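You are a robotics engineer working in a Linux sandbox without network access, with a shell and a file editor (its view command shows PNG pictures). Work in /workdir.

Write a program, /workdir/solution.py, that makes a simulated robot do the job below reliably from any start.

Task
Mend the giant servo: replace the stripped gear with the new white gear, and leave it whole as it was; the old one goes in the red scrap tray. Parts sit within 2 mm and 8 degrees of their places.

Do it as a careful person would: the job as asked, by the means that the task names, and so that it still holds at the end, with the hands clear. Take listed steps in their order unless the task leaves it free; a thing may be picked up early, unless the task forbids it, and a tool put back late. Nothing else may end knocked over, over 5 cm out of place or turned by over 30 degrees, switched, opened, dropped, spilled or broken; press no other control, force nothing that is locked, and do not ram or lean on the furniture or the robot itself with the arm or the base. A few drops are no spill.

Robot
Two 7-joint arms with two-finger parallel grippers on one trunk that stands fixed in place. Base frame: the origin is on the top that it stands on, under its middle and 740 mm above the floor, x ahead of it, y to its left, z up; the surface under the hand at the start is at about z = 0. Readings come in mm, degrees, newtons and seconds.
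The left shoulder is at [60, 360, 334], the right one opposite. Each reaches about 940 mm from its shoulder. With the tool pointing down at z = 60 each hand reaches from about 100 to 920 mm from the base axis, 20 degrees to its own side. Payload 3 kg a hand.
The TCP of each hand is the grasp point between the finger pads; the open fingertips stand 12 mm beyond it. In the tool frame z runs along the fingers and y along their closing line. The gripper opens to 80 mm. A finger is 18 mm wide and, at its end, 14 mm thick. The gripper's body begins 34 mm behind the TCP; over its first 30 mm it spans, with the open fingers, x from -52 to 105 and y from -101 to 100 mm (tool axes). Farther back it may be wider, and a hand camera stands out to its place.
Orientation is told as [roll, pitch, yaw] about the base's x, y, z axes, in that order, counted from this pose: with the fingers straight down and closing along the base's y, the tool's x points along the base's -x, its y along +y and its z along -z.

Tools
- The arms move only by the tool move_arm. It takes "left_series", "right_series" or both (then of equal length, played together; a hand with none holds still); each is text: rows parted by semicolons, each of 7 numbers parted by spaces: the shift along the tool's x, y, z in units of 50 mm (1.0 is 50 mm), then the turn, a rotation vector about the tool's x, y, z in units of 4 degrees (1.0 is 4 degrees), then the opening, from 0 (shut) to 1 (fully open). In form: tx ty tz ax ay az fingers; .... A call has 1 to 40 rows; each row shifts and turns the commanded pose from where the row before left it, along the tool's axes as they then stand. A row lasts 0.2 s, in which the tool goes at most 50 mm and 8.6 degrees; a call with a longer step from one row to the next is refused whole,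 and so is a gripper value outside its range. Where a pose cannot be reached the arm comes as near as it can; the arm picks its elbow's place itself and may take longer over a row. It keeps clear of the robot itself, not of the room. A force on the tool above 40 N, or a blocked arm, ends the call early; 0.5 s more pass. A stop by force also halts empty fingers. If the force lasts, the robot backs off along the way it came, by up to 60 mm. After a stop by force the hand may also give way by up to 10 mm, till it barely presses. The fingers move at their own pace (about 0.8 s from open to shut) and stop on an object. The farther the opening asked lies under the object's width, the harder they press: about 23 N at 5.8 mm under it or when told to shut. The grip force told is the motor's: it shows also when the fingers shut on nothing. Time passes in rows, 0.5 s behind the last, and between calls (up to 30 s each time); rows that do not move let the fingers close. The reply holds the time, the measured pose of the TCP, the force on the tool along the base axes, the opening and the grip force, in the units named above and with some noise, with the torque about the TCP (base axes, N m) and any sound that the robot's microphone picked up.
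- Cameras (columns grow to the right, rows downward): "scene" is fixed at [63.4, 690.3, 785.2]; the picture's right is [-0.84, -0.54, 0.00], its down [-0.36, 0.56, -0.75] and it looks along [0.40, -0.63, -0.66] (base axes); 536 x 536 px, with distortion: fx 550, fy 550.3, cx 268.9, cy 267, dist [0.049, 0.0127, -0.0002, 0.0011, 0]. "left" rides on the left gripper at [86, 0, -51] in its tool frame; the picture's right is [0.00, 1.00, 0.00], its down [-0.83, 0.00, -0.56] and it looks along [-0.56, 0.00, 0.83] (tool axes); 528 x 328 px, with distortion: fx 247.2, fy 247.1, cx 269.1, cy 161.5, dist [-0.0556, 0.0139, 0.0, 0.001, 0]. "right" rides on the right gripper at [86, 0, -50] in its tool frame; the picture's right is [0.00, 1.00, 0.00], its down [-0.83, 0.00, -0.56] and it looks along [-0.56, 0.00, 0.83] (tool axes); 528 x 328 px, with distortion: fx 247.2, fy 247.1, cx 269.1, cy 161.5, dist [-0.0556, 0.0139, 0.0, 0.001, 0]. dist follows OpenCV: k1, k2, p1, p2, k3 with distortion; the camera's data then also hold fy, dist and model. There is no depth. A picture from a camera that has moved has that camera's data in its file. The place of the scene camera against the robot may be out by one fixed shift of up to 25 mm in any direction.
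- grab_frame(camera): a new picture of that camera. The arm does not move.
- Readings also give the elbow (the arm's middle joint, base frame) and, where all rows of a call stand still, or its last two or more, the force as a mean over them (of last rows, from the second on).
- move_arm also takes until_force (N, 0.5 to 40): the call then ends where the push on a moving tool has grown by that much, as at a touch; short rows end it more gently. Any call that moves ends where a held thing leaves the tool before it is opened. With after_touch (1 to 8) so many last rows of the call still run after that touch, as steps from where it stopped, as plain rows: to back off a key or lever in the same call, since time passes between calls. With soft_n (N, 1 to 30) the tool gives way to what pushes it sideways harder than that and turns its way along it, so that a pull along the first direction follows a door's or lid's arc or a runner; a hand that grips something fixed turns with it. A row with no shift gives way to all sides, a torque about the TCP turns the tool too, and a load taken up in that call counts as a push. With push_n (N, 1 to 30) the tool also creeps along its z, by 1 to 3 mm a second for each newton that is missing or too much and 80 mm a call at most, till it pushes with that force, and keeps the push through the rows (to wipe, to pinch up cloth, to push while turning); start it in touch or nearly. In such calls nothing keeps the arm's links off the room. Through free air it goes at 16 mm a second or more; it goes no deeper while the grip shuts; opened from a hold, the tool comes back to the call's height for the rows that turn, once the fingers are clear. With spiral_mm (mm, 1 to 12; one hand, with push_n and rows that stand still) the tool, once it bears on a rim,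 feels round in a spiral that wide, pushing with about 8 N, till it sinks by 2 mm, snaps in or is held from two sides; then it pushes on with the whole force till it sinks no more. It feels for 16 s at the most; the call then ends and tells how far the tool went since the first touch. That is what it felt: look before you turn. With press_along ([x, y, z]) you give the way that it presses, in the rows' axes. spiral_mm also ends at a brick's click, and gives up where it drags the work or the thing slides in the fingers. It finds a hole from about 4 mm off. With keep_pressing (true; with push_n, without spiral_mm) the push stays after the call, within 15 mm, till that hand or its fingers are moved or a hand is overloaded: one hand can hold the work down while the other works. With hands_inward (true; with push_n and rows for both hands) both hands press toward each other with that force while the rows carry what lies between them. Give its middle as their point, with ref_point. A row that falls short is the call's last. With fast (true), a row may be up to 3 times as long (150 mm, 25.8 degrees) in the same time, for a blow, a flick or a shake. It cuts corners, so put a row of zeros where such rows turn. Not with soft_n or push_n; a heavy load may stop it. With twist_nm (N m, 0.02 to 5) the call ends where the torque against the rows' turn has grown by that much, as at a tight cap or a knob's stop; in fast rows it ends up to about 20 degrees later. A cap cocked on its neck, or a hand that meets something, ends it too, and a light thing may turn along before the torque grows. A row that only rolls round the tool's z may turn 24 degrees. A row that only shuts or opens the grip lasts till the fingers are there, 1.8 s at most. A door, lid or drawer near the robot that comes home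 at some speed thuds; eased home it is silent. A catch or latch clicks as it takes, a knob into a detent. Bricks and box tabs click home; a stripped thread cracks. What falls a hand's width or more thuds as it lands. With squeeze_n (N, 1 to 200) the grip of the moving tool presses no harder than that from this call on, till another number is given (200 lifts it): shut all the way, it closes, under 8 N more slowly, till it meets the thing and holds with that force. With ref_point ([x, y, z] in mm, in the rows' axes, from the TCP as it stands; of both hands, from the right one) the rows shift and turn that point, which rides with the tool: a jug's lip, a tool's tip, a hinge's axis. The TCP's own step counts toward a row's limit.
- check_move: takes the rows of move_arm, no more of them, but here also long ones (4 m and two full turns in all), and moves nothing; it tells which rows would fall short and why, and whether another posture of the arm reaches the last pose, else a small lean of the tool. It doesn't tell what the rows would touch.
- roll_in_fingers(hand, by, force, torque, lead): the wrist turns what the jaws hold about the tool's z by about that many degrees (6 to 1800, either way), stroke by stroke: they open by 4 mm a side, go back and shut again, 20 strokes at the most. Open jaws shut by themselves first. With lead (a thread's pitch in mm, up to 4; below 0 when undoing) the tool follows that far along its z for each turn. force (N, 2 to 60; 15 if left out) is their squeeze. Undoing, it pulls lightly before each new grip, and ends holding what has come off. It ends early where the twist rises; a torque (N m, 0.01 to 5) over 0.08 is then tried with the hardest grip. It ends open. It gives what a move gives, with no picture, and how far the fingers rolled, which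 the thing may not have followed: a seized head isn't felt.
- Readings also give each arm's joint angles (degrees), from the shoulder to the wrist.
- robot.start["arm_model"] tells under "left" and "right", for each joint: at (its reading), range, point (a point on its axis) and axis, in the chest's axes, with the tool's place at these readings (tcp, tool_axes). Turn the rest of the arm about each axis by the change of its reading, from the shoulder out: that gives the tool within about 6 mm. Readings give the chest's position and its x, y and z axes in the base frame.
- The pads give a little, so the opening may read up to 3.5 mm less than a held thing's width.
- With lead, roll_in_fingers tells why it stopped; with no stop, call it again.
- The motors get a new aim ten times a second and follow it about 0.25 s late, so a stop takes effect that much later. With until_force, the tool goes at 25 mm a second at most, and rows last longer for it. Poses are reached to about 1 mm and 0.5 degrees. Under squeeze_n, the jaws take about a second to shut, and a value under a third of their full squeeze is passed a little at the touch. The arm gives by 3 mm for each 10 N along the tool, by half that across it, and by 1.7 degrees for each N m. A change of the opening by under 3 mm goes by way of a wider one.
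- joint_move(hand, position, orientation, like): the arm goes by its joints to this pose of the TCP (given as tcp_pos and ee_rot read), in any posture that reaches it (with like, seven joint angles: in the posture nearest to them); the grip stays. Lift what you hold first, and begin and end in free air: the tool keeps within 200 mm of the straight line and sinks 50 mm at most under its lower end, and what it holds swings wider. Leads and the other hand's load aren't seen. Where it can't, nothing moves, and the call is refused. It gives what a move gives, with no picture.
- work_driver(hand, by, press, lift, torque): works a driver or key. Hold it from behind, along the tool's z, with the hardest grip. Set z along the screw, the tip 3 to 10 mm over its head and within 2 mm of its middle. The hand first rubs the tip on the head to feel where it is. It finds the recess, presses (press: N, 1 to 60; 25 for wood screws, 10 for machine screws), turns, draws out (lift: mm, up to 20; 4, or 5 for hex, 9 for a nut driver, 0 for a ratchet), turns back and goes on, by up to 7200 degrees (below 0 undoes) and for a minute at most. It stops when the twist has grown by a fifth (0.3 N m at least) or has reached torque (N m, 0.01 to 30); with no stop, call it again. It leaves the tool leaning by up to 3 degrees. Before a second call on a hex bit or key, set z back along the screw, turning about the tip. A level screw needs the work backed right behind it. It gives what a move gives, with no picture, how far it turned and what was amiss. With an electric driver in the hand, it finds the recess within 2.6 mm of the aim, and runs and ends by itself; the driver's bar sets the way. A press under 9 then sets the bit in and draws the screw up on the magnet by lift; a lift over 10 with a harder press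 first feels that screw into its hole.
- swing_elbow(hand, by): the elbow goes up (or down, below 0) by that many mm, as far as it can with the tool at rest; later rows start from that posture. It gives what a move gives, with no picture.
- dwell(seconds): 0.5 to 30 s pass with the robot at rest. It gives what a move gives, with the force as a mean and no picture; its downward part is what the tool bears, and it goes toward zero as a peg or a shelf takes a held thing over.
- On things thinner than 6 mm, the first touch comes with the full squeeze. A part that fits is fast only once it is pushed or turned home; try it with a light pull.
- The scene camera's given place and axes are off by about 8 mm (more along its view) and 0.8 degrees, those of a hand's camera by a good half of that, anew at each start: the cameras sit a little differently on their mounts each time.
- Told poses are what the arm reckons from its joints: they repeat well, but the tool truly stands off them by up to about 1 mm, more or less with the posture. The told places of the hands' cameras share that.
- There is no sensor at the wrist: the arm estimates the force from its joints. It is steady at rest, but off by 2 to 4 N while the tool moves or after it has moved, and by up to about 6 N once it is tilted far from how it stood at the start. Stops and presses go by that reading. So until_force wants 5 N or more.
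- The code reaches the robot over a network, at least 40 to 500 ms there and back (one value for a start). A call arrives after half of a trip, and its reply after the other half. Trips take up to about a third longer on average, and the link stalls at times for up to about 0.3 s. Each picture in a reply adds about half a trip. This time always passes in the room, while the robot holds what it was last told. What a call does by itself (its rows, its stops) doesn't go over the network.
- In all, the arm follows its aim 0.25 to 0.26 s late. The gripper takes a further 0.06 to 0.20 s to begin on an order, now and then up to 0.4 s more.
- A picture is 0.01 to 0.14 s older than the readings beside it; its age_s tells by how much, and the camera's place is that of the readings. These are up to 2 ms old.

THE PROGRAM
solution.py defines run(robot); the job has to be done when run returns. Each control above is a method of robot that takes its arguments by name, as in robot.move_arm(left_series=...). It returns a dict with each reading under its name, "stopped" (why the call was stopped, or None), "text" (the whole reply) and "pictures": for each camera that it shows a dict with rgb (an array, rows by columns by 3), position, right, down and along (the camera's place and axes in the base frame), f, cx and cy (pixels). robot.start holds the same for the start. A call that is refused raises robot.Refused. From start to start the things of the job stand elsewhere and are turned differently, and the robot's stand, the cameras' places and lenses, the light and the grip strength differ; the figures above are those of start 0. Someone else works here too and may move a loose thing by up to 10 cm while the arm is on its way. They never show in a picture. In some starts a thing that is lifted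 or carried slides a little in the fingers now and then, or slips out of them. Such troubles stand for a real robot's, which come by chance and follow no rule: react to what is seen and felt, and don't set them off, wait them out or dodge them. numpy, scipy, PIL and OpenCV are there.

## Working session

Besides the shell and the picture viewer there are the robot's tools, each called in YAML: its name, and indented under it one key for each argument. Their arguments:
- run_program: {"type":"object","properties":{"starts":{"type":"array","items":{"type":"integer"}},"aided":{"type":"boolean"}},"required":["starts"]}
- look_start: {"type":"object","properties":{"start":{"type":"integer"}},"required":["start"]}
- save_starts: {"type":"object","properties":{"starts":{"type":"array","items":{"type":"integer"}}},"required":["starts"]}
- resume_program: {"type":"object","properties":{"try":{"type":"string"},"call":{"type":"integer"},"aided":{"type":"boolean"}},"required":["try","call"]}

Start 0 reads:
time: 0.0
left_tcp_pos: [444.3, 500.3, 375.9]
left_ee_rot: [-0.1, -0.1, 0.1]
left_ft_force: [0.0, 0.0, 0.0]
left_wrist_torque: [0.0, 0.0, 0.0]
left_opening: 79.9
left_grasp_force: 0.1
left_joint angles: [-19.4, -26.1, -0.5, 138.7, -0.2, 67.4, -19.7]
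left_elbow: [-2.0, 338.9, 653.9]
right_tcp_pos: [556.1, 63.4, 305.8]
right_ee_rot: [0.0, 0.0, 0.1]
right_ft_force: [0.0, 0.0, 0.0]
right_wrist_torque: [0.0, 0.0, 0.0]
right_opening: 79.9
right_grasp_force: 0.0
right_joint angles: [34.9, 19.4, 6.3, 96.4, -2.3, 64.3, 41.9]
right_elbow: [204.2, -248.0, 605.1]
chest position: [0.1, 0.1, 334.1]
chest axes: [[1.0, 0.0004, 0.0], [-0.0004, 1.0, 0.0], [0.0, 0.0, 1.0]]
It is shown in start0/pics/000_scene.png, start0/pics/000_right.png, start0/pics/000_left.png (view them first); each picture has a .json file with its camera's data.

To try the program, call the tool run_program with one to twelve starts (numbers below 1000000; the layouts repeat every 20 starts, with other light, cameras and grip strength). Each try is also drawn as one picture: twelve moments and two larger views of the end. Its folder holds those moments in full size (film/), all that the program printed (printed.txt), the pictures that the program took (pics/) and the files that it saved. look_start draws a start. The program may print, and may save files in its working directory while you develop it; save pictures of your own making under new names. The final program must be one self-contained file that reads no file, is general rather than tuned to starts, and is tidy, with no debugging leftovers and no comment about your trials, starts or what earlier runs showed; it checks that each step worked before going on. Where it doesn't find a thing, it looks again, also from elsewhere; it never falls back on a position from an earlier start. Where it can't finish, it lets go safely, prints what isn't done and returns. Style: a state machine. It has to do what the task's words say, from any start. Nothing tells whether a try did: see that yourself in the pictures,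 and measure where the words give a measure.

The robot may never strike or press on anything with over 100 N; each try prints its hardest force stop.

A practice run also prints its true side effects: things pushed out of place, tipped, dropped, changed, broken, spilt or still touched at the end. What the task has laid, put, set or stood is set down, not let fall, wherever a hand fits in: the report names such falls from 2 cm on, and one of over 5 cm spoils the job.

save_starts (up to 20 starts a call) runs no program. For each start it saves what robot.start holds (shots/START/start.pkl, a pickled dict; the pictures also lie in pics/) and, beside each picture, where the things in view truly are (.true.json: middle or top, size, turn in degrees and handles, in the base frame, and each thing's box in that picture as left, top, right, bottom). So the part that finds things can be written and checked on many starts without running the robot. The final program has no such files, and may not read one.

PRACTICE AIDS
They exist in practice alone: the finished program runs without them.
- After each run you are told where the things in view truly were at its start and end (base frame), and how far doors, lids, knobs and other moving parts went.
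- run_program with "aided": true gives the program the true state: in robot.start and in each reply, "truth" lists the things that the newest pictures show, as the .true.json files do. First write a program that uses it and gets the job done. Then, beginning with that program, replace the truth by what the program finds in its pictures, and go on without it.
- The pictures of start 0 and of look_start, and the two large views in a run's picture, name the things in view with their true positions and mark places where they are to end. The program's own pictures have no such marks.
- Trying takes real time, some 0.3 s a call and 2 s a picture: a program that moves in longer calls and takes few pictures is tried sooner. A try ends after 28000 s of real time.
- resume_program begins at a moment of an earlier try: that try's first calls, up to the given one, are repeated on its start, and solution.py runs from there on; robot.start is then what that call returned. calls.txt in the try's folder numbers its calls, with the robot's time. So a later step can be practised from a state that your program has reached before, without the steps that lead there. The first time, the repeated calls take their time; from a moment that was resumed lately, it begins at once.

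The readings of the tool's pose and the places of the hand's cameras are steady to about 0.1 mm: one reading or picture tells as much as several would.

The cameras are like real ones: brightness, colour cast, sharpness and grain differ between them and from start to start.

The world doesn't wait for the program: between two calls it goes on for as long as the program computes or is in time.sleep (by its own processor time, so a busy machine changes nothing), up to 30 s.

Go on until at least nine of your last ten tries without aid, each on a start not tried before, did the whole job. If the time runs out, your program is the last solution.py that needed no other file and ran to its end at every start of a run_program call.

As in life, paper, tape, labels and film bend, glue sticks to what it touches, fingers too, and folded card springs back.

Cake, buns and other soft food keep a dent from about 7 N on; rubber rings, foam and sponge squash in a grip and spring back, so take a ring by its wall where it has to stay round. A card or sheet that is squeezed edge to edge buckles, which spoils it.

```bash
cd /workdir; ls -laR . | head -50; cat start0/pics/*.json; nproc; free -g; python3 -c "import numpy, scipy, cv2, PIL; print(numpy.__version__, scipy.__version__, cv2.__version__)"
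```

```text
.:
total 16
drwxr-xr-x  4 agent agent 4096 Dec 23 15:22 .
drwxr-xr-x 22 root  root  4096 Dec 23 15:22 ..
drwxr-xr-x  2 agent agent 4096 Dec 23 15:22 pics
drwxr-xr-x  3 agent agent 4096 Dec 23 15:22 start0

./pics:
total 8
drwxr-xr-x 2 agent agent 4096 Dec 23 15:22 .
drwxr-xr-x 4 agent agent 4096 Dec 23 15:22 ..

./start0:
total 12
drwxr-xr-x 3 agent agent 4096 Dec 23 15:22 .
drwxr-xr-x 4 agent agent 4096 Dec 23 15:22 ..
drwxr-xr-x 2 agent agent 4096 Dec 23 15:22 pics

./start0/pics:
total 912
drwxr-xr-x 2 agent agent   4096 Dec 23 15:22 .
drwxr-xr-x 3 agent agent   4096 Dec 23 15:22 ..
-rw-r--r-- 1 agent agent    266 Jan  1  1970 000_left.json
-rw-r--r-- 1 agent agent 254182 Jan  1  1970 000_left.png
-rw-r--r-- 1 agent agent    266 Jan  1  1970 000_right.json
-rw-r--r-- 1 agent agent 201739 Jan  1  1970 000_right.png
-rw-r--r-- 1 agent agent    270 Jan  1  1970 000_scene.json
-rw-r--r-- 1 agent agent 446536 Jan  1  1970 000_scene.png
{"position": [357.9, 499.8, 426.0], "right": [-0.0027, 1.0, -0.001], "down": [0.8265, 0.0028, 0.5629], "along": [0.5629, 0.0007, -0.8265], "f": 247.2, "cx": 269.1, "cy": 161.5, "fy": 247.1, "dist": [-0.0556, 0.0139, 0.0, 0.001, 0], "model": "radial", "age_s": 0.025}{"position": [470.2, 62.7, 355.9], "right": [-0.0018, 1.0, -0.0001], "down": [0.8274, 0.0015, 0.5617], "along": [0.5617, 0.0009, -0.8274], "f": 247.2, "cx": 269.1, "cy": 161.5, "fy": 247.1, "dist": [-0.0556, 0.0139, 0.0, 0.001, 0], "model": "radial", "age_s": 0.024}{"position": [63.4, 690.3, 785.2], "right": [-0.842, -0.5395, 0.0], "down": [-0.3569, 0.557, -0.7499], "along": [0.4046, -0.6314, -0.6615], "f": 550.0, "cx": 268.9, "cy": 267.0, "fy": 550.3, "dist": [0.049, 0.0127, -0.0002, 0.0011, 0], "model": "radial", "age_s": 0.027}2
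               total        used        free      shared  buff/cache   available
Mem:               3           0           3           0           0           3
Swap:              0           0           0
2.3.5 1.16.1 4.12.0
```

View /workdir/start0/pics/000_scene.png

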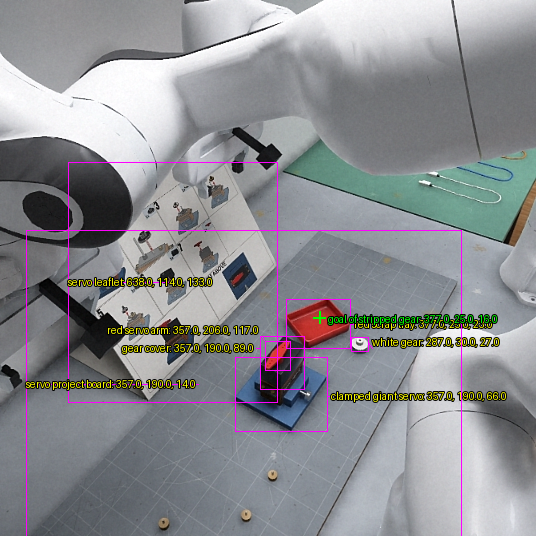

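View /workdir/start0/pics/000_right.png

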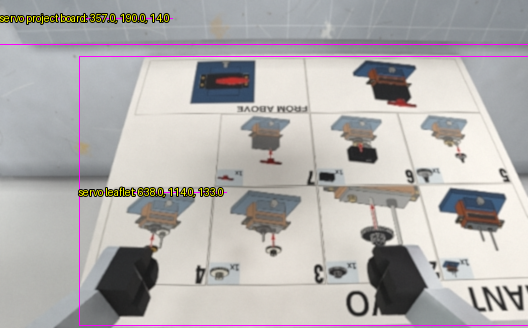

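View /workdir/start0/pics/000_left.png

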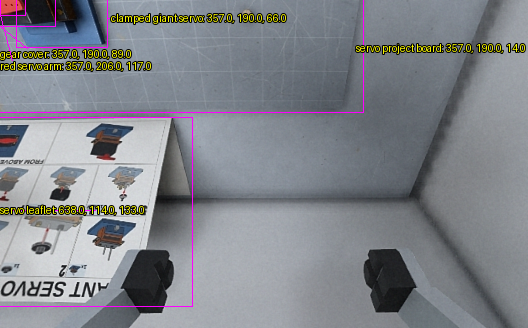

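save_starts:
  starts: [0,1,2,3,4,5,6,7,8,9,10,11,12,13,14,15,16,17,18,19]

```text
shots/0: start.pkl, pics/000_scene.true.json, pics/000_right.true.json, pics/000_left.true.json
shots/1: start.pkl, pics/000_scene.true.json, pics/000_right.true.json, pics/000_left.true.json
shots/2: start.pkl, pics/000_scene.true.json, pics/000_right.true.json, pics/000_left.true.json
shots/3: start.pkl, pics/000_scene.true.json, pics/000_right.true.json, pics/000_left.true.json
shots/4: start.pkl, pics/000_scene.true.json, pics/000_right.true.json, pics/000_left.true.json
shots/5: start.pkl, pics/000_scene.true.json, pics/000_right.true.json, pics/000_left.true.json
shots/6: start.pkl, pics/000_scene.true.json, pics/000_right.true.json, pics/000_left.true.json
shots/7: start.pkl, pics/000_scene.true.json, pics/000_right.true.json, pics/000_left.true.json
shots/8: start.pkl, pics/000_scene.true.json, pics/000_right.true.json, pics/000_left.true.json
shots/9: start.pkl, pics/000_scene.true.json, pics/000_right.true.json, pics/000_left.true.json
shots/10: start.pkl, pics/000_scene.true.json, pics/000_right.true.json, pics/000_left.true.json
shots/11: start.pkl, pics/000_scene.true.json, pics/000_right.true.json, pics/000_left.true.json
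shots/12: start.pkl, pics/000_scene.true.json, pics/000_right.true.json, pics/000_left.true.json
shots/13: start.pkl, pics/000_scene.true.json, pics/000_right.true.json, pics/000_left.true.json
shots/14: start.pkl, pics/000_scene.true.json, pics/000_right.true.json, pics/000_left.true.json
shots/15: start.pkl, pics/000_scene.true.json, pics/000_right.true.json, pics/000_left.true.json
shots/16: start.pkl, pics/000_scene.true.json, pics/000_right.true.json, pics/000_left.true.json
shots/17: start.pkl, pics/000_scene.true.json, pics/000_right.true.json, pics/000_left.true.json
shots/18: start.pkl, pics/000_scene.true.json, pics/000_right.true.json, pics/000_left.true.json
shots/19: start.pkl, pics/000_scene.true.json, pics/000_right.true.json, pics/000_left.true.json
```

```bash
cd /workdir; ls -R shots/0; cat shots/0/pics/000_scene.true.json; echo; cat shots/0/pics/000_left.true.json; echo; python3 -c "
import pickle
d=pickle.load(open('shots/0/start.pkl','rb'))
for k,v in d.items():
    if k=='pictures':
        for c,p in v.items(): print(c,{a:(b if a!='rgb' else b.shape) for a,b in p.items()})
    else: print(k,repr(v))
"
```

```text
shots/0:
pics
start.pkl

shots/0/pics:
000_left.json
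000_left.png
000_left.true.json
000_right.json
000_right.png
000_right.true.json
000_scene.json
000_scene.png
000_scene.true.json
{"time_s": 0.0, "things": [{"name": "white gear", "centre": [287.0, 30.0, 27.0], "size": [30.0, 30.0, 13.0], "yaw": -90.0, "tilt": 0, "foot_top_z": [20.0, 33.0], "box": [351, 337, 368, 351]}, {"name": "gear cover", "centre": [357.0, 190.0, 89.0], "size": [73.0, 40.0, 38.0], "yaw": -90.0, "tilt": 0, "foot_top_z": [70.0, 108.0], "box": [260, 336, 304, 389]}, {"name": "red servo arm", "centre": [357.0, 206.0, 117.0], "size": [64.0, 18.0, 14.0], "yaw": -90.0, "tilt": 0, "foot_top_z": [110.0, 124.0], "box": [265, 341, 290, 370]}, {"name": "red scrap tray", "top": [377.0, 25.0, 16.0], "size": [90.0, 70.0], "yaw": 62.0}, {"name": "servo leaflet", "centre": [638.0, 114.0, 133.0], "size": [420.0, 193.0, 265.0], "yaw": -90.0, "tilt": 0, "foot_top_z": [0.0, 265.0], "box": [68, 162, 277, 402]}, {"name": "red scrap tray", "centre": [377.0, 25.0, 23.0], "size": [100.0, 80.0, 22.0], "yaw": 62.0, "tilt": 0, "foot_top_z": [12.0, 34.0], "box": [286, 299, 350, 348]}, {"name": "clamped giant servo", "centre": [357.0, 190.0, 66.0], "size": [120.0, 110.0, 107.0], "yaw": -90.0, "tilt": 0, "foot_top_z": [12.0, 119.0], "box": [235, 357, 327, 431]}, {"name": "servo project board", "centre": [357.0, 190.0, 14.0], "size": [880.0, 330.0, 27.0], "yaw": -90.0, "tilt": 0, "foot_top_z": [0.0, 27.0], "box": [26, 230, 461, 541]}]}
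{"time_s": 0.0, "things": [{"name": "white gear", "centre": [287.0, 30.0, 27.0], "size": [30.0, 30.0, 13.0], "yaw": -90.0, "tilt": 0, "foot_top_z": [20.0, 33.0]}, {"name": "gear cover", "centre": [357.0, 190.0, 89.0], "size": [73.0, 40.0, 38.0], "yaw": -90.0, "tilt": 0, "foot_top_z": [70.0, 108.0], "box": [-1, -7, 55, 26]}, {"name": "red servo arm", "centre": [357.0, 206.0, 117.0], "size": [64.0, 18.0, 14.0], "yaw": -90.0, "tilt": 0, "foot_top_z": [110.0, 124.0], "box": [0, -5, 25, 15]}, {"name": "red scrap tray", "top": [377.0, 25.0, 16.0], "size": [90.0, 70.0], "yaw": 62.0}, {"name": "servo leaflet", "centre": [638.0, 114.0, 133.0], "size": [420.0, 193.0, 265.0], "yaw": -90.0, "tilt": 0, "foot_top_z": [0.0, 265.0], "box": [-2, 117, 192, 306]}, {"name": "red scrap tray", "centre": [377.0, 25.0, 23.0], "size": [100.0, 80.0, 22.0], "yaw": 62.0, "tilt": 0, "foot_top_z": [12.0, 34.0]}, {"name": "clamped giant servo", "centre": [357.0, 190.0, 66.0], "size": [120.0, 110.0, 107.0], "yaw": -90.0, "tilt": 0, "foot_top_z": [12.0, 119.0], "box": [16, -9, 107, 47]}, {"name": "servo project board", "centre": [357.0, 190.0, 14.0], "size": [880.0, 330.0, 27.0], "yaw": -90.0, "tilt": 0, "foot_top_z": [0.0, 27.0], "box": [-2, -11, 363, 112]}]}
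stopped None
text 'time: 0.0\nleft_tcp_pos: [444.3, 500.3, 375.9]\nleft_ee_rot: [-0.1, -0.1, 0.1]\nleft_ft_force: [0.0, 0.0, 0.0]\nleft_wrist_torque: [0.0, 0.0, 0.0]\nleft_opening: 79.9\nleft_grasp_force: 0.1\nleft_joint angles: [-19.4, -26.1, -0.5, 138.7, -0.2, 67.4, -19.7]\nleft_elbow: [-2.0, 338.9, 653.9]\nright_tcp_pos: [556.1, 63.4, 305.8]\nright_ee_rot: [0.0, 0.0, 0.1]\nright_ft_force: [0.0, 0.0, 0.0]\nright_wrist_torque: [0.0, 0.0, 0.0]\nright_opening: 79.9\nright_grasp_force: 0.0\nright_joint angles: [34.9, 19.4, 6.3, 96.4, -2.3, 64.3, 41.9]\nright_elbow: [204.2, -248.0, 605.1]\nchest position: [0.1, 0.1, 334.1]\nchest axes: [[1.0, 0.0004, 0.0], [-0.0004, 1.0, 0.0], [0.0, 0.0, 1.0]]'
time 0.0
left_tcp_pos [444.3, 500.3, 375.9]
left_ee_rot [-0.1, -0.1, 0.1]
left_ft_force [0.0, 0.0, 0.0]
left_wrist_torque [0.0, 0.0, 0.0]
left_opening 79.9
left_grasp_force 0.1
left_joint angles [-19.4, -26.1, -0.5, 138.7, -0.2, 67.4, -19.7]
left_elbow [-2.0, 338.9, 653.9]
right_tcp_pos [556.1, 63.4, 305.8]
right_ee_rot [0.0, 0.0, 0.1]
right_ft_force [0.0, 0.0, 0.0]
right_wrist_torque [0.0, 0.0, 0.0]
right_opening 79.9
right_grasp_force 0.0
right_joint angles [34.9, 19.4, 6.3, 96.4, -2.3, 64.3, 41.9]
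right_elbow [204.2, -248.0, 605.1]
chest position [0.1, 0.1, 334.1]
chest axes [[1.0, 0.0004, 0.0], [-0.0004, 1.0, 0.0], [0.0, 0.0, 1.0]]
scene {'position': array([ 63.4, 690.3, 785.2]), 'right': array([-0.842 , -0.5395,  0.    ]), 'down': array([-0.3569,  0.557 , -0.7499]), 'along': array([ 0.4046, -0.6314, -0.6615]), 'f': 550.0, 'cx': 268.9, 'cy': 267.0, 'fy': 550.3, 'dist': array([ 0.049 ,  0.0127, -0.0002,  0.0011,  0.    ]), 'model': 'radial', 'age_s': 0.027, 'rgb': (536, 536, 3)}
right {'position': array([470.2,  62.7, 355.9]), 'right': array([-1.8e-03,  1.0e+00, -1.0e-04]), 'down': array([0.8274, 0.0015, 0.5617]), 'along': array([ 0.5617,  0.0009, -0.8274]), 'f': 247.2, 'cx': 269.1, 'cy': 161.5, 'fy': 247.1, 'dist': array([-0.0556,  0.0139,  0.    ,  0.001 ,  0.    ]), 'model': 'radial', 'age_s': 0.024, 'rgb': (328, 528, 3)}
left {'position': array([357.9, 499.8, 426. ]), 'right': array([-0.0027,  1.    , -0.001 ]), 'down': array([0.8265, 0.0028, 0.5629]), 'along': array([ 5.629e-01,  7.000e-04, -8.265e-01]), 'f': 247.2, 'cx': 269.1, 'cy': 161.5, 'fy': 247.1, 'dist': array([-0.0556,  0.0139,  0.    ,  0.001 ,  0.    ]), 'model': 'radial', 'age_s': 0.025, 'rgb': (328, 528, 3)}
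arm_model {'left': {'at': [-19.43, -26.15, -0.55, 138.72, -0.19, 67.39, -19.74], 'range': [[-164.0, 164.0], [-99.0, 99.0], [-164.0, 164.0], [6.0, 174.0], [-164.0, 164.0], [-33.0, 179.0], [-209.0, 119.0]], 'point': [[60.0, 360.0, 0.0], [60.0, 360.0, 0.0], [-71.3, 313.7, 283.7], [-1.7, 339.1, 320.1], [361.5, 470.4, 248.8], [361.5, 470.4, 248.8], [444.4, 500.2, 141.9]], 'axis': [[0.0, 0.0, -1.0], [-0.3326, 0.9431, 0.0], [0.4156, 0.1466, -0.8977], [-0.3407, 0.9402, -0.0042], [-0.8687, -0.3131, 0.3839], [-0.3395, 0.9406, -0.0012], [-0.001, 0.0009, 1.0]], 'slides': [False, False, False, False, False, False, False], 'tcp': [444.5, 500.1, 41.9], 'tool_axes': [[-1.0, -0.002, -0.001], [-0.002, 1.0, -0.0009], [0.001, -0.0009, -1.0]]}, 'right': {'at': [34.95, 19.39, 6.32, 96.4, -2.28, 64.35, 41.85], 'range': [[-164.0, 164.0], [-99.0, 99.0], [-164.0, 164.0], [6.0, 174.0], [-164.0, 164.0], [-33.0, 179.0], [-209.0, 119.0]], 'point': [[60.0, -360.0, 0.0], [60.0, -360.0, 0.0], [146.0, -299.9, 298.1], [204.2, -248.1, 270.9], [490.5, 4.5, 178.9], [490.5, 4.5, 178.9], [556.0, 63.3, 71.8]], 'axis': [[0.0, 0.0, 1.0], [-0.5728, 0.8197, 0.0], [0.2722, 0.1902, 0.9433], [-0.6545, 0.7552, 0.0366], [0.6706, 0.6022, -0.4331], [-0.6679, 0.7443, 0.0007], [-0.0006, 0.0003, -1.0]], 'slides': [False, False, False, False, False, False, False], 'tcp': [555.9, 63.3, -28.2], 'tool_axes': [[-1.0, -0.0009, 0.0006], [-0.0009, 1.0, 0.0004], [-0.0006, 0.0003, -1.0]]}}
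```

```bash
cd /workdir; python3 -c "
import json,pickle
for s in range(20):
    t=json.load(open(f'shots/{s}/pics/000_scene.true.json'))
    d=pickle.load(open(f'shots/{s}/start.pkl','rb'))
    print('---',s,d['left_tcp_pos'],d['left_ee_rot'],d['right_tcp_pos'],d['right_ee_rot'],d['pictures']['scene']['position'], d['chest position'], d['pictures']['left']['rgb'].shape, d['pictures']['left']['f'],d['pictures']['scene']['rgb'].shape)
    for th in t['things']:
        if 'centre' in th: print('   ',th['name'],th['centre'],th['size'],th['yaw'])
"
python3 -c "
import cv2,numpy as np
ims=[cv2.resize(cv2.imread(f'/workdir/shots/{s}/pics/000_scene.png'),(400,400),interpolation=cv2.INTER_AREA) for s in range(20)]
cv2.imwrite('/tmp/m.png',np.vstack([np.hstack(ims[i*5:i*5+5]) for i in range(4)]))
"
```

```text
--- 0 [444.3, 500.3, 375.9] [-0.1, -0.1, 0.1] [556.1, 63.4, 305.8] [0.0, 0.0, 0.1] [ 63.4 690.3 785.2] [0.1, 0.1, 334.1] (328, 528, 3) 247.2 (536, 536, 3)
    white gear [287.0, 30.0, 27.0] [30.0, 30.0, 13.0] -90.0
    gear cover [357.0, 190.0, 89.0] [73.0, 40.0, 38.0] -90.0
    red servo arm [357.0, 206.0, 117.0] [64.0, 18.0, 14.0] -90.0
    servo leaflet [638.0, 114.0, 133.0] [420.0, 193.0, 265.0] -90.0
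    red scrap tray [377.0, 25.0, 23.0] [100.0, 80.0, 22.0] 62.0
    clamped giant servo [357.0, 190.0, 66.0] [120.0, 110.0, 107.0] -90.0
    servo project board [357.0, 190.0, 14.0] [880.0, 330.0, 27.0] -90.0
--- 1 [447.5, 298.9, 328.7] [0.1, 0.1, 0.1] [543.6, -138.5, 365.6] [0.0, -0.1, 0.0] [ 57.2 549.  776.1] [-0.0, 0.1, 333.9] (328, 528, 3) 247.2 (536, 536, 3)
    white gear [237.0, -70.0, 27.0] [30.0, 30.0, 13.0] -90.0
    gear cover [307.0, 90.0, 89.0] [73.0, 40.0, 38.0] -90.0
    red servo arm [307.0, 106.0, 117.0] [64.0, 18.0, 14.0] -90.0
    servo leaflet [589.0, 90.0, 133.0] [420.0, 193.0, 265.0] -90.0
    clamped giant servo [307.0, 90.0, 66.0] [120.0, 110.0, 107.0] -90.0
    red scrap tray [338.0, -90.0, 23.0] [100.0, 80.0, 22.0] 85.0
    servo project board [307.0, 90.0, 14.0] [880.0, 330.0, 27.0] -90.0
--- 2 [478.0, 407.1, 298.8] [0.0, 0.1, 0.0] [652.9, -46.3, 298.5] [0.0, 0.0, 0.0] [ 71.9 -43.1 935.8] [-0.1, -0.0, 333.9] (328, 528, 3) 247.2 (536, 536, 3)
    white gear [287.0, -20.0, 27.0] [30.0, 30.0, 13.0] -90.0
    gear cover [357.0, 140.0, 89.0] [73.0, 40.0, 38.0] -90.0
    red servo arm [357.0, 156.0, 117.0] [64.0, 18.0, 14.0] -90.0
    servo leaflet [646.0, 156.0, 133.0] [420.0, 193.0, 265.0] -90.0
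    clamped giant servo [357.0, 140.0, 66.0] [120.0, 110.0, 107.0] -90.0
    servo project board [357.0, 140.0, 14.0] [880.0, 330.0, 27.0] -90.0
--- 3 [491.1, 348.1, 273.5] [0.0, 0.1, -0.1] [594.5, -125.6, 368.2] [0.0, 0.0, 0.1] [ 73.2 -75.3 908.5] [-0.1, 0.1, 333.8] (328, 528, 3) 247.2 (536, 536, 3)
    white gear [287.0, -20.0, 27.0] [30.0, 30.0, 13.0] -90.0
    gear cover [357.0, 140.0, 89.0] [73.0, 40.0, 38.0] -90.0
    red servo arm [357.0, 156.0, 117.0] [64.0, 18.0, 14.0] -90.0
    servo leaflet [636.0, 173.0, 133.0] [420.0, 193.0, 265.0] -90.0
    clamped giant servo [357.0, 140.0, 66.0] [120.0, 110.0, 107.0] -90.0
    servo project board [357.0, 140.0, 14.0] [880.0, 330.0, 27.0] -90.0
    red scrap tray [387.0, -140.0, 23.0] [100.0, 80.0, 22.0] -90.0
--- 4 [572.1, 338.0, 296.0] [0.0, 0.0, 0.2] [529.1, -143.3, 302.6] [0.0, -0.1, 0.2] [119.7 -25.2 921.1] [0.1, 0.0, 333.9] (328, 528, 3) 247.2 (536, 536, 3)
    white gear [287.0, -120.0, 27.0] [30.0, 30.0, 13.0] -90.0
    gear cover [357.0, 40.0, 89.0] [73.0, 40.0, 38.0] -90.0
    red servo arm [357.0, 56.0, 117.0] [64.0, 18.0, 14.0] -90.0
    servo leaflet [643.0, 21.0, 133.0] [420.0, 193.0, 265.0] -89.0
    red scrap tray [366.0, -77.0, 23.0] [100.0, 80.0, 22.0] -1.0
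    clamped giant servo [357.0, 40.0, 66.0] [120.0, 110.0, 107.0] -90.0
    servo project board [357.0, 40.0, 14.0] [880.0, 330.0, 27.0] -90.0
--- 5 [506.0, 463.5, 288.5] [0.0, 0.1, -0.1] [596.5, -96.3, 324.2] [0.1, 0.0, 0.0] [-14.  659.2 740.1] [-0.1, 0.1, 333.9] (328, 528, 3) 247.2 (536, 536, 3)
    white gear [287.0, -20.0, 27.0] [30.0, 30.0, 13.0] -90.0
    gear cover [357.0, 140.0, 89.0] [73.0, 40.0, 38.0] -90.0
    red servo arm [357.0, 156.0, 117.0] [64.0, 18.0, 14.0] -90.0
    servo leaflet [644.0, 156.0, 133.0] [420.0, 193.0, 265.0] -91.0
    red scrap tray [389.0, -16.0, 23.0] [100.0, 80.0, 22.0] -5.0
    clamped giant servo [357.0, 140.0, 66.0] [120.0, 110.0, 107.0] -90.0
--- 6 [564.5, 286.3, 305.2] [0.0, 0.0, 0.0] [508.4, -236.9, 274.0] [0.0, 0.0, 0.0] [ 47.3 -84.3 998.7] [-0.0, -0.1, 334.0] (328, 528, 3) 247.2 (536, 536, 3)
    white gear [237.0, -120.0, 27.0] [30.0, 30.0, 13.0] -90.0
    gear cover [307.0, 40.0, 89.0] [73.0, 40.0, 38.0] -90.0
    red servo arm [307.0, 56.0, 117.0] [64.0, 18.0, 14.0] -90.0
    servo leaflet [600.0, 37.0, 133.0] [420.0, 193.0, 265.0] -90.0
    red scrap tray [222.0, -211.0, 23.0] [100.0, 80.0, 22.0] 62.0
    clamped giant servo [307.0, 40.0, 66.0] [120.0, 110.0, 107.0] -90.0
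    servo project board [307.0, 40.0, 14.0] [880.0, 330.0, 27.0] -90.0
--- 7 [494.5, 387.5, 299.6] [0.0, 0.0, 0.1] [484.4, -22.4, 288.3] [0.0, 0.0, 0.0] [ -23.2 -226.8  837.1] [-0.1, 0.2, 334.1] (328, 528, 3) 247.2 (536, 536, 3)
    white gear [237.0, -20.0, 27.0] [30.0, 30.0, 13.0] -90.0
    gear cover [307.0, 140.0, 89.0] [73.0, 40.0, 38.0] -90.0
    red servo arm [307.0, 156.0, 117.0] [64.0, 18.0, 14.0] -90.0
    servo leaflet [597.0, 135.0, 133.0] [420.0, 193.0, 265.0] -90.0
    red scrap tray [285.0, -102.0, 23.0] [100.0, 80.0, 22.0] -18.0
    clamped giant servo [307.0, 140.0, 66.0] [120.0, 110.0, 107.0] -90.0
    servo project board [307.0, 140.0, 14.0] [880.0, 330.0, 27.0] -90.0
--- 8 [423.8, 479.7, 340.4] [0.0, -0.1, 0.0] [555.1, 71.4, 324.6] [0.0, -0.2, 0.0] [-255.1 -496.5  872.7] [-0.0, -0.0, 333.9] (328, 528, 3) 247.2 (536, 536, 3)
    white gear [287.0, 30.0, 27.0] [30.0, 30.0, 13.0] -90.0
    gear cover [357.0, 190.0, 89.0] [73.0, 40.0, 38.0] -90.0
    red servo arm [357.0, 206.0, 117.0] [64.0, 18.0, 14.0] -90.0
    servo leaflet [637.0, 209.0, 133.0] [420.0, 193.0, 265.0] -90.0
    clamped giant servo [357.0, 190.0, 66.0] [120.0, 110.0, 107.0] -90.0
    servo project board [357.0, 190.0, 14.0] [880.0, 330.0, 27.0] -90.0
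--- 9 [431.8, 338.8, 368.0] [0.0, 0.0, -0.1] [634.8, -41.9, 307.7] [0.0, 0.0, 0.0] [166.6  52.7 956.1] [-0.0, 0.1, 334.0] (328, 528, 3) 247.2 (536, 536, 3)
    white gear [287.0, -20.0, 27.0] [30.0, 30.0, 13.0] -90.0
    gear cover [357.0, 140.0, 89.0] [73.0, 40.0, 38.0] -90.0
    red servo arm [357.0, 156.0, 117.0] [64.0, 18.0, 14.0] -90.0
    servo leaflet [640.0, 119.0, 133.0] [420.0, 193.0, 265.0] -91.0
    clamped giant servo [357.0, 140.0, 66.0] [120.0, 110.0, 107.0] -90.0
    servo project board [357.0, 140.0, 14.0] [880.0, 330.0, 27.0] -90.0
--- 10 [333.8, 423.8, 343.8] [0.0, 0.1, -0.1] [540.8, 7.4, 376.0] [0.0, 0.0, 0.1] [ -63.1 -174.6  724.6] [-0.2, -0.0, 333.9] (328, 528, 3) 247.2 (536, 536, 3)
    white gear [287.0, 30.0, 27.0] [30.0, 30.0, 13.0] -90.0
    gear cover [357.0, 190.0, 89.0] [73.0, 40.0, 38.0] -90.0
    red servo arm [357.0, 206.0, 117.0] [64.0, 18.0, 14.0] -90.0
    servo leaflet [642.0, 168.0, 133.0] [420.0, 193.0, 265.0] -90.0
    clamped giant servo [357.0, 190.0, 66.0] [120.0, 110.0, 107.0] -90.0
    red scrap tray [372.0, 0.0, 23.0] [100.0, 80.0, 22.0] -176.0
    servo project board [357.0, 190.0, 14.0] [880.0, 330.0, 27.0] -90.0
--- 11 [512.1, 200.0, 372.9] [0.0, 0.0, 0.0] [499.8, -207.1, 356.6] [0.0, 0.0, 0.0] [  25.4 -527.3  625.5] [-0.1, 0.1, 334.0] (328, 528, 3) 247.2 (536, 536, 3)
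    white gear [287.0, -120.0, 27.0] [30.0, 30.0, 13.0] -90.0
    gear cover [357.0, 40.0, 89.0] [73.0, 40.0, 38.0] -90.0
    red servo arm [357.0, 56.0, 117.0] [64.0, 18.0, 14.0] -90.0
    servo leaflet [646.0, 17.0, 133.0] [420.0, 193.0, 265.0] -92.0
    red scrap tray [405.0, -80.0, 23.0] [100.0, 80.0, 22.0] 8.0
    clamped giant servo [357.0, 40.0, 66.0] [120.0, 110.0, 107.0] -90.0
    servo project board [357.0, 40.0, 14.0] [880.0, 330.0, 27.0] -90.0
--- 12 [594.0, 285.8, 339.3] [0.0, -0.1, 0.0] [624.3, -204.4, 345.6] [0.0, 0.0, 0.0] [ 95.1 -24.2 977.1] [-0.0, 0.0, 334.0] (328, 528, 3) 247.2 (536, 536, 3)
    white gear [237.0, -120.0, 27.0] [30.0, 30.0, 13.0] -90.0
    gear cover [307.0, 40.0, 89.0] [73.0, 40.0, 38.0] -90.0
    red servo arm [307.0, 56.0, 117.0] [64.0, 18.0, 14.0] -90.0
    servo leaflet [595.0, 39.0, 133.0] [420.0, 193.0, 265.0] -91.0
    red scrap tray [353.0, -96.0, 23.0] [100.0, 80.0, 22.0] 95.0
--- 13 [460.8, 417.2, 350.1] [0.0, 0.0, 0.0] [672.1, -129.7, 284.0] [0.1, 0.0, -0.1] [119.7 633.1 746.8] [-0.1, -0.1, 334.0] (328, 528, 3) 247.2 (536, 536, 3)
    white gear [287.0, -20.0, 27.0] [30.0, 30.0, 13.0] -90.0
    gear cover [357.0, 140.0, 89.0] [73.0, 40.0, 38.0] -90.0
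    red servo arm [357.0, 156.0, 117.0] [64.0, 18.0, 14.0] -90.0
    servo leaflet [642.0, 168.0, 133.0] [420.0, 193.0, 265.0] -89.0
    red scrap tray [387.0, -140.0, 23.0] [100.0, 80.0, 22.0] -90.0
    clamped giant servo [357.0, 140.0, 66.0] [120.0, 110.0, 107.0] -90.0
--- 14 [497.7, 482.3, 300.0] [0.0, 0.0, 0.1] [545.3, 44.6, 310.6] [0.0, 0.0, 0.1] [ 17.  151.7 938.9] [-0.0, 0.1, 334.2] (328, 528, 3) 247.2 (536, 536, 3)
    white gear [287.0, 30.0, 27.0] [30.0, 30.0, 13.0] -90.0
    gear cover [357.0, 190.0, 89.0] [73.0, 40.0, 38.0] -90.0
    red servo arm [357.0, 206.0, 117.0] [64.0, 18.0, 14.0] -90.0
    servo leaflet [650.0, 188.0, 133.0] [420.0, 193.0, 265.0] -89.0
    clamped giant servo [357.0, 190.0, 66.0] [120.0, 110.0, 107.0] -90.0
    servo project board [357.0, 190.0, 14.0] [880.0, 330.0, 27.0] -90.0
    red scrap tray [293.0, -64.0, 23.0] [100.0, 80.0, 22.0] -137.0
--- 15 [554.5, 324.6, 294.3] [0.0, 0.1, 0.0] [534.0, -93.9, 324.3] [0.0, 0.1, 0.0] [ 20.8  58.1 975.8] [0.1, 0.1, 334.0] (328, 528, 3) 247.2 (536, 536, 3)
    white gear [237.0, -70.0, 27.0] [30.0, 30.0, 13.0] -90.0
    gear cover [307.0, 90.0, 89.0] [73.0, 40.0, 38.0] -90.0
    red servo arm [307.0, 106.0, 117.0] [64.0, 18.0, 14.0] -90.0
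    servo leaflet [589.0, 90.0, 133.0] [420.0, 193.0, 265.0] -90.0
    clamped giant servo [307.0, 90.0, 66.0] [120.0, 110.0, 107.0] -90.0
    servo project board [307.0, 90.0, 14.0] [880.0, 330.0, 27.0] -90.0
    red scrap tray [231.0, -160.0, 23.0] [100.0, 80.0, 22.0] 178.0
--- 16 [619.6, 287.3, 335.9] [0.0, 0.0, 0.1] [550.9, -214.1, 271.4] [0.0, 0.0, 0.0] [ 112.6  -42.  1024.7] [0.1, -0.1, 333.9] (328, 528, 3) 247.2 (536, 536, 3)
    white gear [287.0, -120.0, 27.0] [30.0, 30.0, 13.0] -90.0
    gear cover [357.0, 40.0, 89.0] [73.0, 40.0, 38.0] -90.0
    red servo arm [357.0, 56.0, 117.0] [64.0, 18.0, 14.0] -90.0
    servo leaflet [642.0, 58.0, 133.0] [420.0, 193.0, 265.0] -92.0
    red scrap tray [244.0, -204.0, 23.0] [100.0, 80.0, 22.0] -162.0
    clamped giant servo [357.0, 40.0, 66.0] [120.0, 110.0, 107.0] -90.0
    servo project board [357.0, 40.0, 14.0] [880.0, 330.0, 27.0] -90.0
--- 17 [417.0, 388.3, 355.1] [0.0, -0.1, 0.1] [555.1, -72.5, 295.7] [0.0, 0.0, 0.1] [ -30.3 -212.   834. ] [0.1, 0.1, 334.0] (328, 528, 3) 247.2 (536, 536, 3)
    white gear [287.0, -20.0, 27.0] [30.0, 30.0, 13.0] -90.0
    gear cover [357.0, 140.0, 89.0] [73.0, 40.0, 38.0] -90.0
    red servo arm [357.0, 156.0, 117.0] [64.0, 18.0, 14.0] -90.0
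    servo leaflet [639.0, 140.0, 133.0] [420.0, 193.0, 265.0] -90.0
    clamped giant servo [357.0, 140.0, 66.0] [120.0, 110.0, 107.0] -90.0
    red scrap tray [260.0, -114.0, 23.0] [100.0, 80.0, 22.0] 41.0
    servo project board [357.0, 140.0, 14.0] [880.0, 330.0, 27.0] -90.0
--- 18 [563.7, 229.8, 348.9] [0.0, 0.0, 0.0] [566.8, -207.4, 283.9] [0.0, 0.0, 0.0] [  57.1 -607.2  699.3] [-0.1, 0.0, 333.9] (328, 528, 3) 247.2 (536, 536, 3)
    white gear [287.0, -120.0, 27.0] [30.0, 30.0, 13.0] -90.0
    gear cover [357.0, 40.0, 89.0] [73.0, 40.0, 38.0] -90.0
    red servo arm [357.0, 56.0, 117.0] [64.0, 18.0, 14.0] -90.0
    servo leaflet [645.0, 47.0, 133.0] [420.0, 193.0, 265.0] -89.0
    clamped giant servo [357.0, 40.0, 66.0] [120.0, 110.0, 107.0] -90.0
    servo project board [357.0, 40.0, 14.0] [880.0, 330.0, 27.0] -90.0
--- 19 [480.5, 470.5, 282.8] [0.0, -0.1, 0.0] [544.7, 44.0, 359.7] [0.0, 0.0, 0.0] [-111.9 -221.1 1092.9] [0.0, -0.1, 333.9] (328, 528, 3) 247.2 (536, 536, 3)
    white gear [287.0, 30.0, 27.0] [30.0, 30.0, 13.0] -90.0
    gear cover [357.0, 190.0, 89.0] [73.0, 40.0, 38.0] -90.0
    red servo arm [357.0, 206.0, 117.0] [64.0, 18.0, 14.0] -90.0
    servo leaflet [644.0, 188.0, 133.0] [420.0, 193.0, 265.0] -91.0
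    red scrap tray [386.0, 42.0, 23.0] [100.0, 80.0, 22.0] -36.0
    clamped giant servo [357.0, 190.0, 66.0] [120.0, 110.0, 107.0] -90.0
    servo project board [357.0, 190.0, 14.0] [880.0, 330.0, 27.0] -90.0
```

View /tmp/m.png

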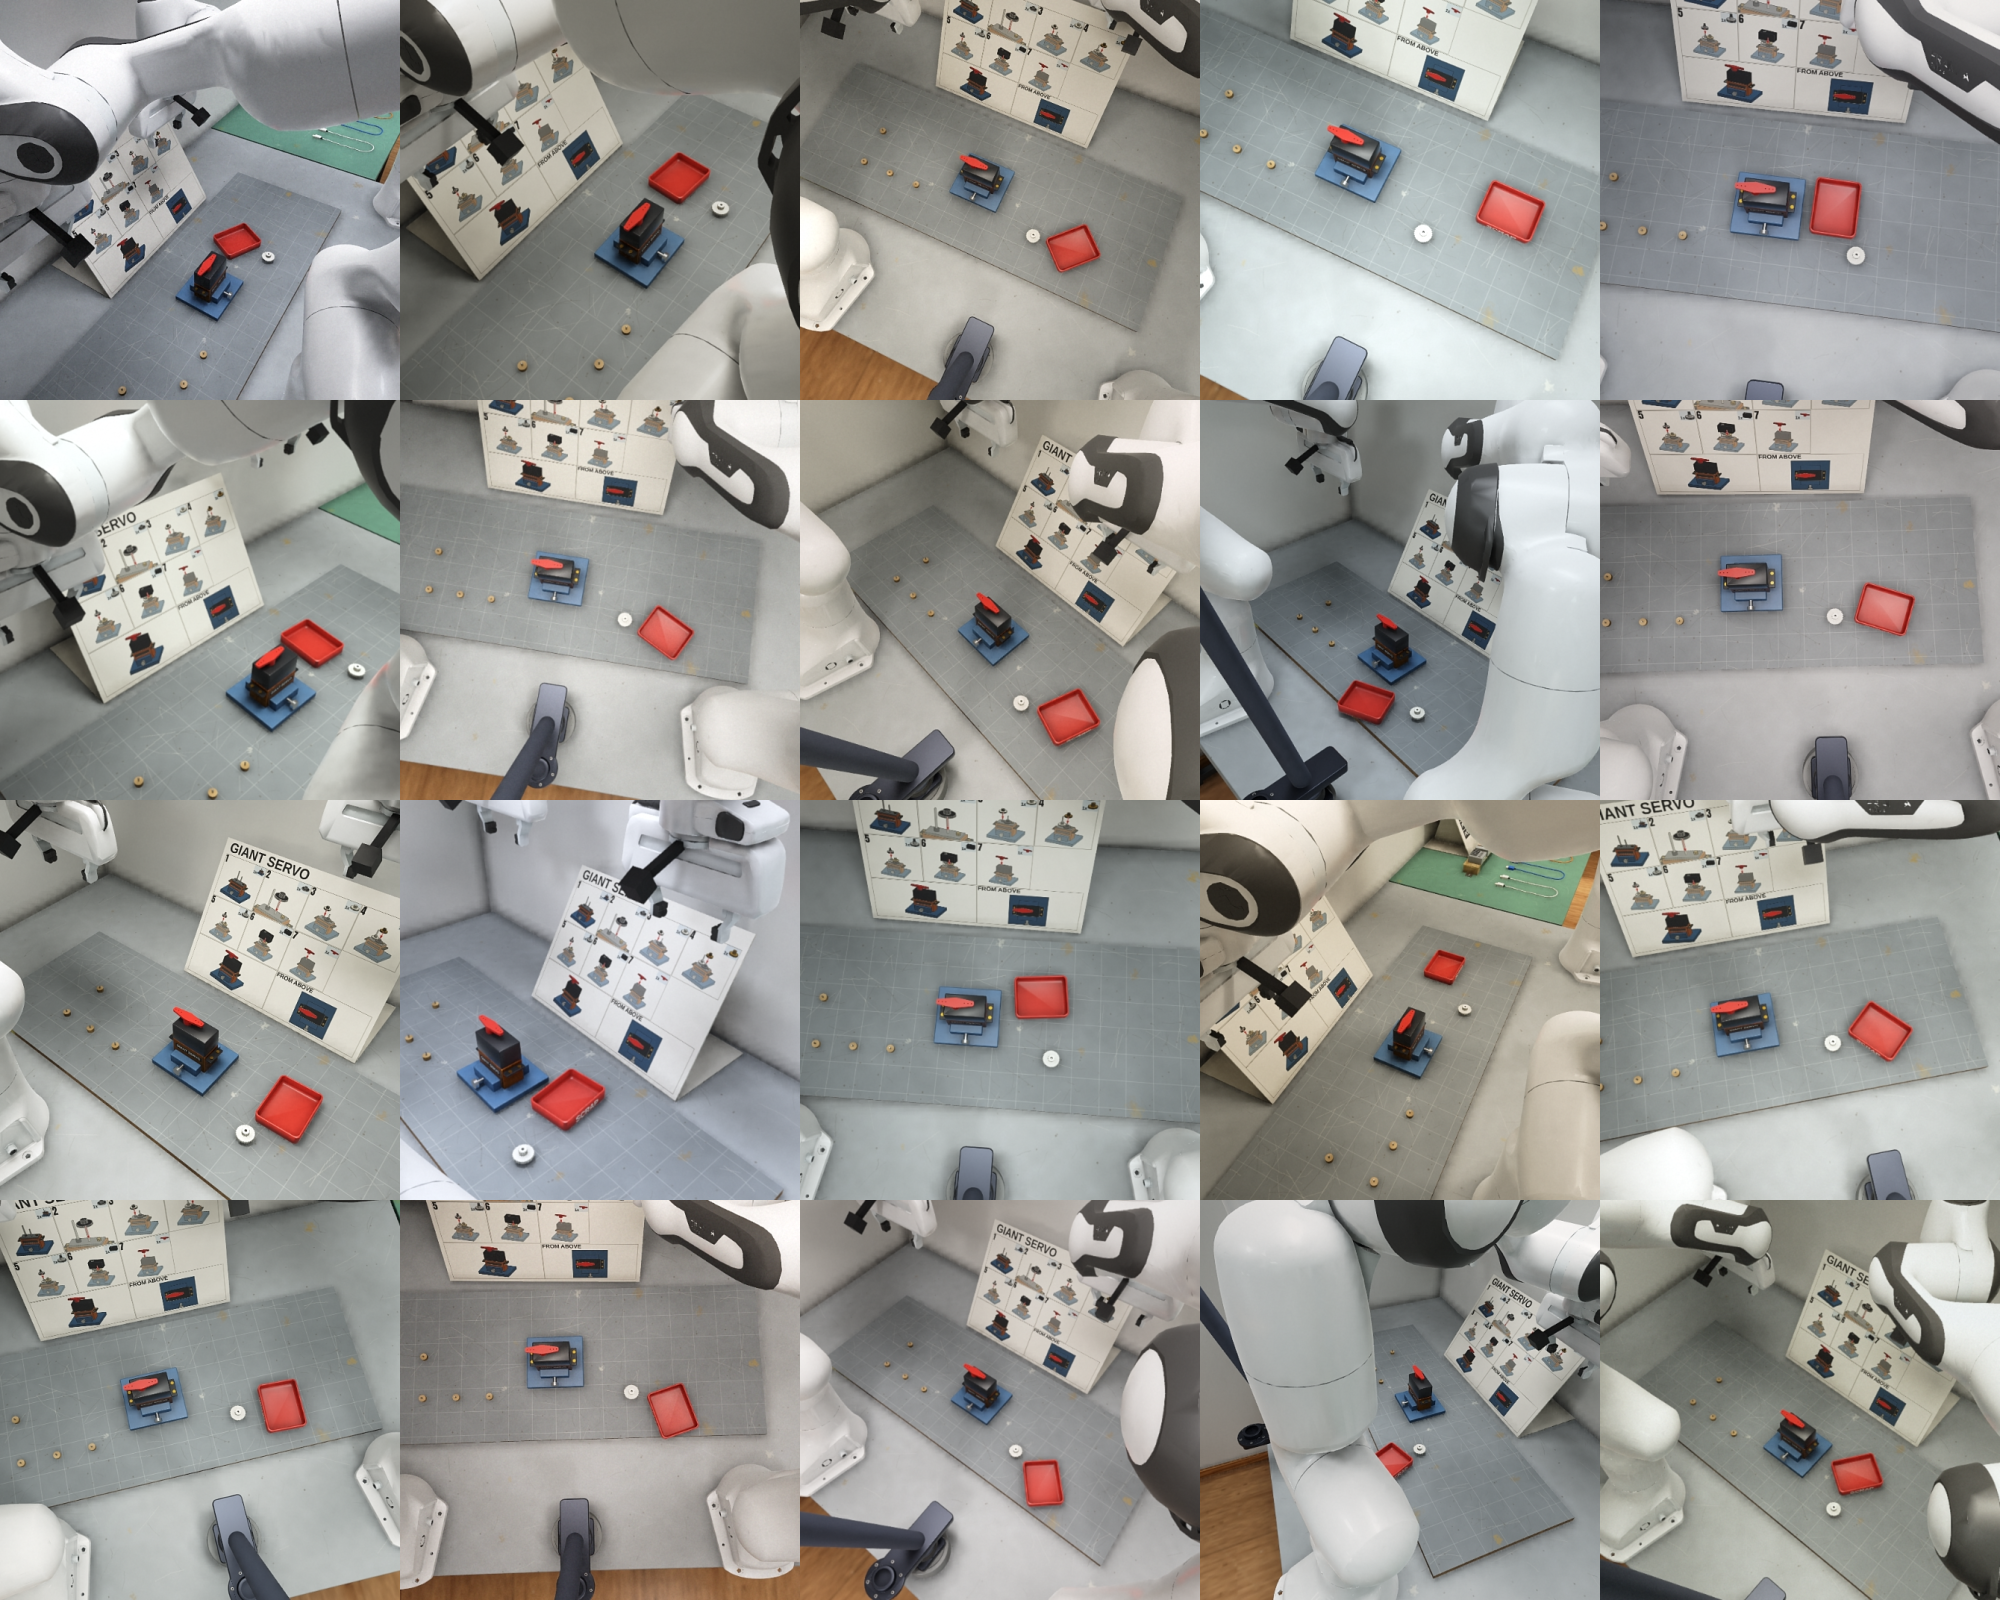

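```bash
mkdir -p /workdir/dev && cd /workdir && cat > dev/lib.py <<'EOF'
import numpy as np, cv2, pickle, os, time
from scipy.spatial.transform import Rotation as Rot
R0 = np.diag([-1.0, 1.0, -1.0])
def rpy(r=0,p=0,y=0):
    return Rot.from_euler('xyz',[r,p,y],degrees=True).as_matrix() @ R0
class Arm:
    def __init__(s, robot, side):
        s.robot=robot; s.side=side; s.take(robot.start); s.sync(); s.grip=min(1.0,s.opening/80)
        if s.r[s.side+'_grasp_force']>3: s.grip=0.0
    def take(s, r):
        s.r=r; s.pos=np.array(r[s.side+'_tcp_pos'],float); s.R=rpy(*r[s.side+'_ee_rot'])
        s.force=np.array(r[s.side+'_ft_force']); s.opening=r[s.side+'_opening']
    def sync(s):
        s.cp=s.pos.copy(); s.cR=s.R.copy()
    def rows(s, p, R, grip, step=40., ang=7.5, n=None):
        d=np.asarray(p,float)-s.cp; rv=Rot.from_matrix(s.cR.T@R).as_rotvec(degrees=True)
        n=n or max(1,int(np.ceil(max(np.linalg.norm(d)/step,np.linalg.norm(rv)/ang))))
        out=[]
        for i in range(n):
            t=s.cR.T@(d/n)/50; a=rv/n/4
            out.append(' '.join('%.5f'%v for v in [*t,*a,grip]))
            s.cp=s.cp+d/n; s.cR=s.cR@Rot.from_rotvec(rv/n,degrees=True).as_matrix()
        return out
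    def go(s, p=None, R=None, grip=None, step=40., ang=7.5, hold=0, n=None, log=True, **kw):
        p=s.cp if p is None else p; R=s.cR if R is None else R
        if grip is not None: s.grip=grip
        rows=s.rows(p,R,s.grip,step,ang,n)+['0 0 0 0 0 0 %.4f'%s.grip]*hold
        for i in range(0,len(rows),40):
            r=s.robot.move_arm(**{s.side+'_series':';'.join(rows[i:i+40])},**kw)
            s.take(r)
            if r['stopped']:
                s.sync(); break
        if log: s.log()
        return r
    def log(s,tag=''):
        r=s.r
        extra=[l for l in r['text'].split('\n') if not l.startswith(('time','left_','right_','chest'))]
        print(tag,'t=%.1f'%r['time'],s.side,'cmd',np.round(s.cp,1),'pos',s.pos,r[s.side+'_ee_rot'],'F',s.force,'T',r[s.side+'_wrist_torque'],'op',s.opening,'gf',r[s.side+'_grasp_force'],'STOP' if r['stopped'] else '',r['stopped'] or '',extra or '')
    def snap(s,name,cam=None):
        cam=cam or s.side
        r=s.robot.grab_frame(camera=cam); p=r['pictures'][cam]
        cv2.imwrite(name+'.png',p['rgb'][:,:,::-1])
        pickle.dump(dict(pic=p,pos=s.pos,R=s.R,truth=r.get('truth'),opening=s.opening),open(name+'.pkl','wb'))
        return p
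def cam_pose(cam_at, R):
    return np.asarray(cam_at,float)-R@np.array([86,0,-51.])
def look_at(target, dist, R):
    along=R@np.array([-0.5625,0,0.8268])
    return cam_pose(np.asarray(target,float)-along*dist,R)
EOF
cat > dev/e1.py <<'EOF'
def run(robot):
    print(os.getcwd(), os.listdir('.'))
    L=Arm(robot,'left'); Rr=Arm(robot,'right')
    r=Rr.go([400,-300,350])
    print(r['text']); print(r.keys(), r['pictures'].keys())
    R=rpy(0,-29,0)
    L.go([420,250,330],R)
    L.go(look_at([608,114,133],260,R),R); L.snap('leaf_all')
    for j,(x,z) in enumerate([(635,185),(600,115)]):
        for i,y in enumerate([250,160,70,-20]):
            L.go(look_at([x,y,z],150,R),R); L.snap(f'leaf_{j}{i}')
    L.go([400,190,300],rpy())
    L.go(look_at([357,190,100],170,rpy()),rpy()); L.snap('servo0')
EOF
cat dev/lib.py dev/e1.py > solution.py
```

```text
(no output)
```

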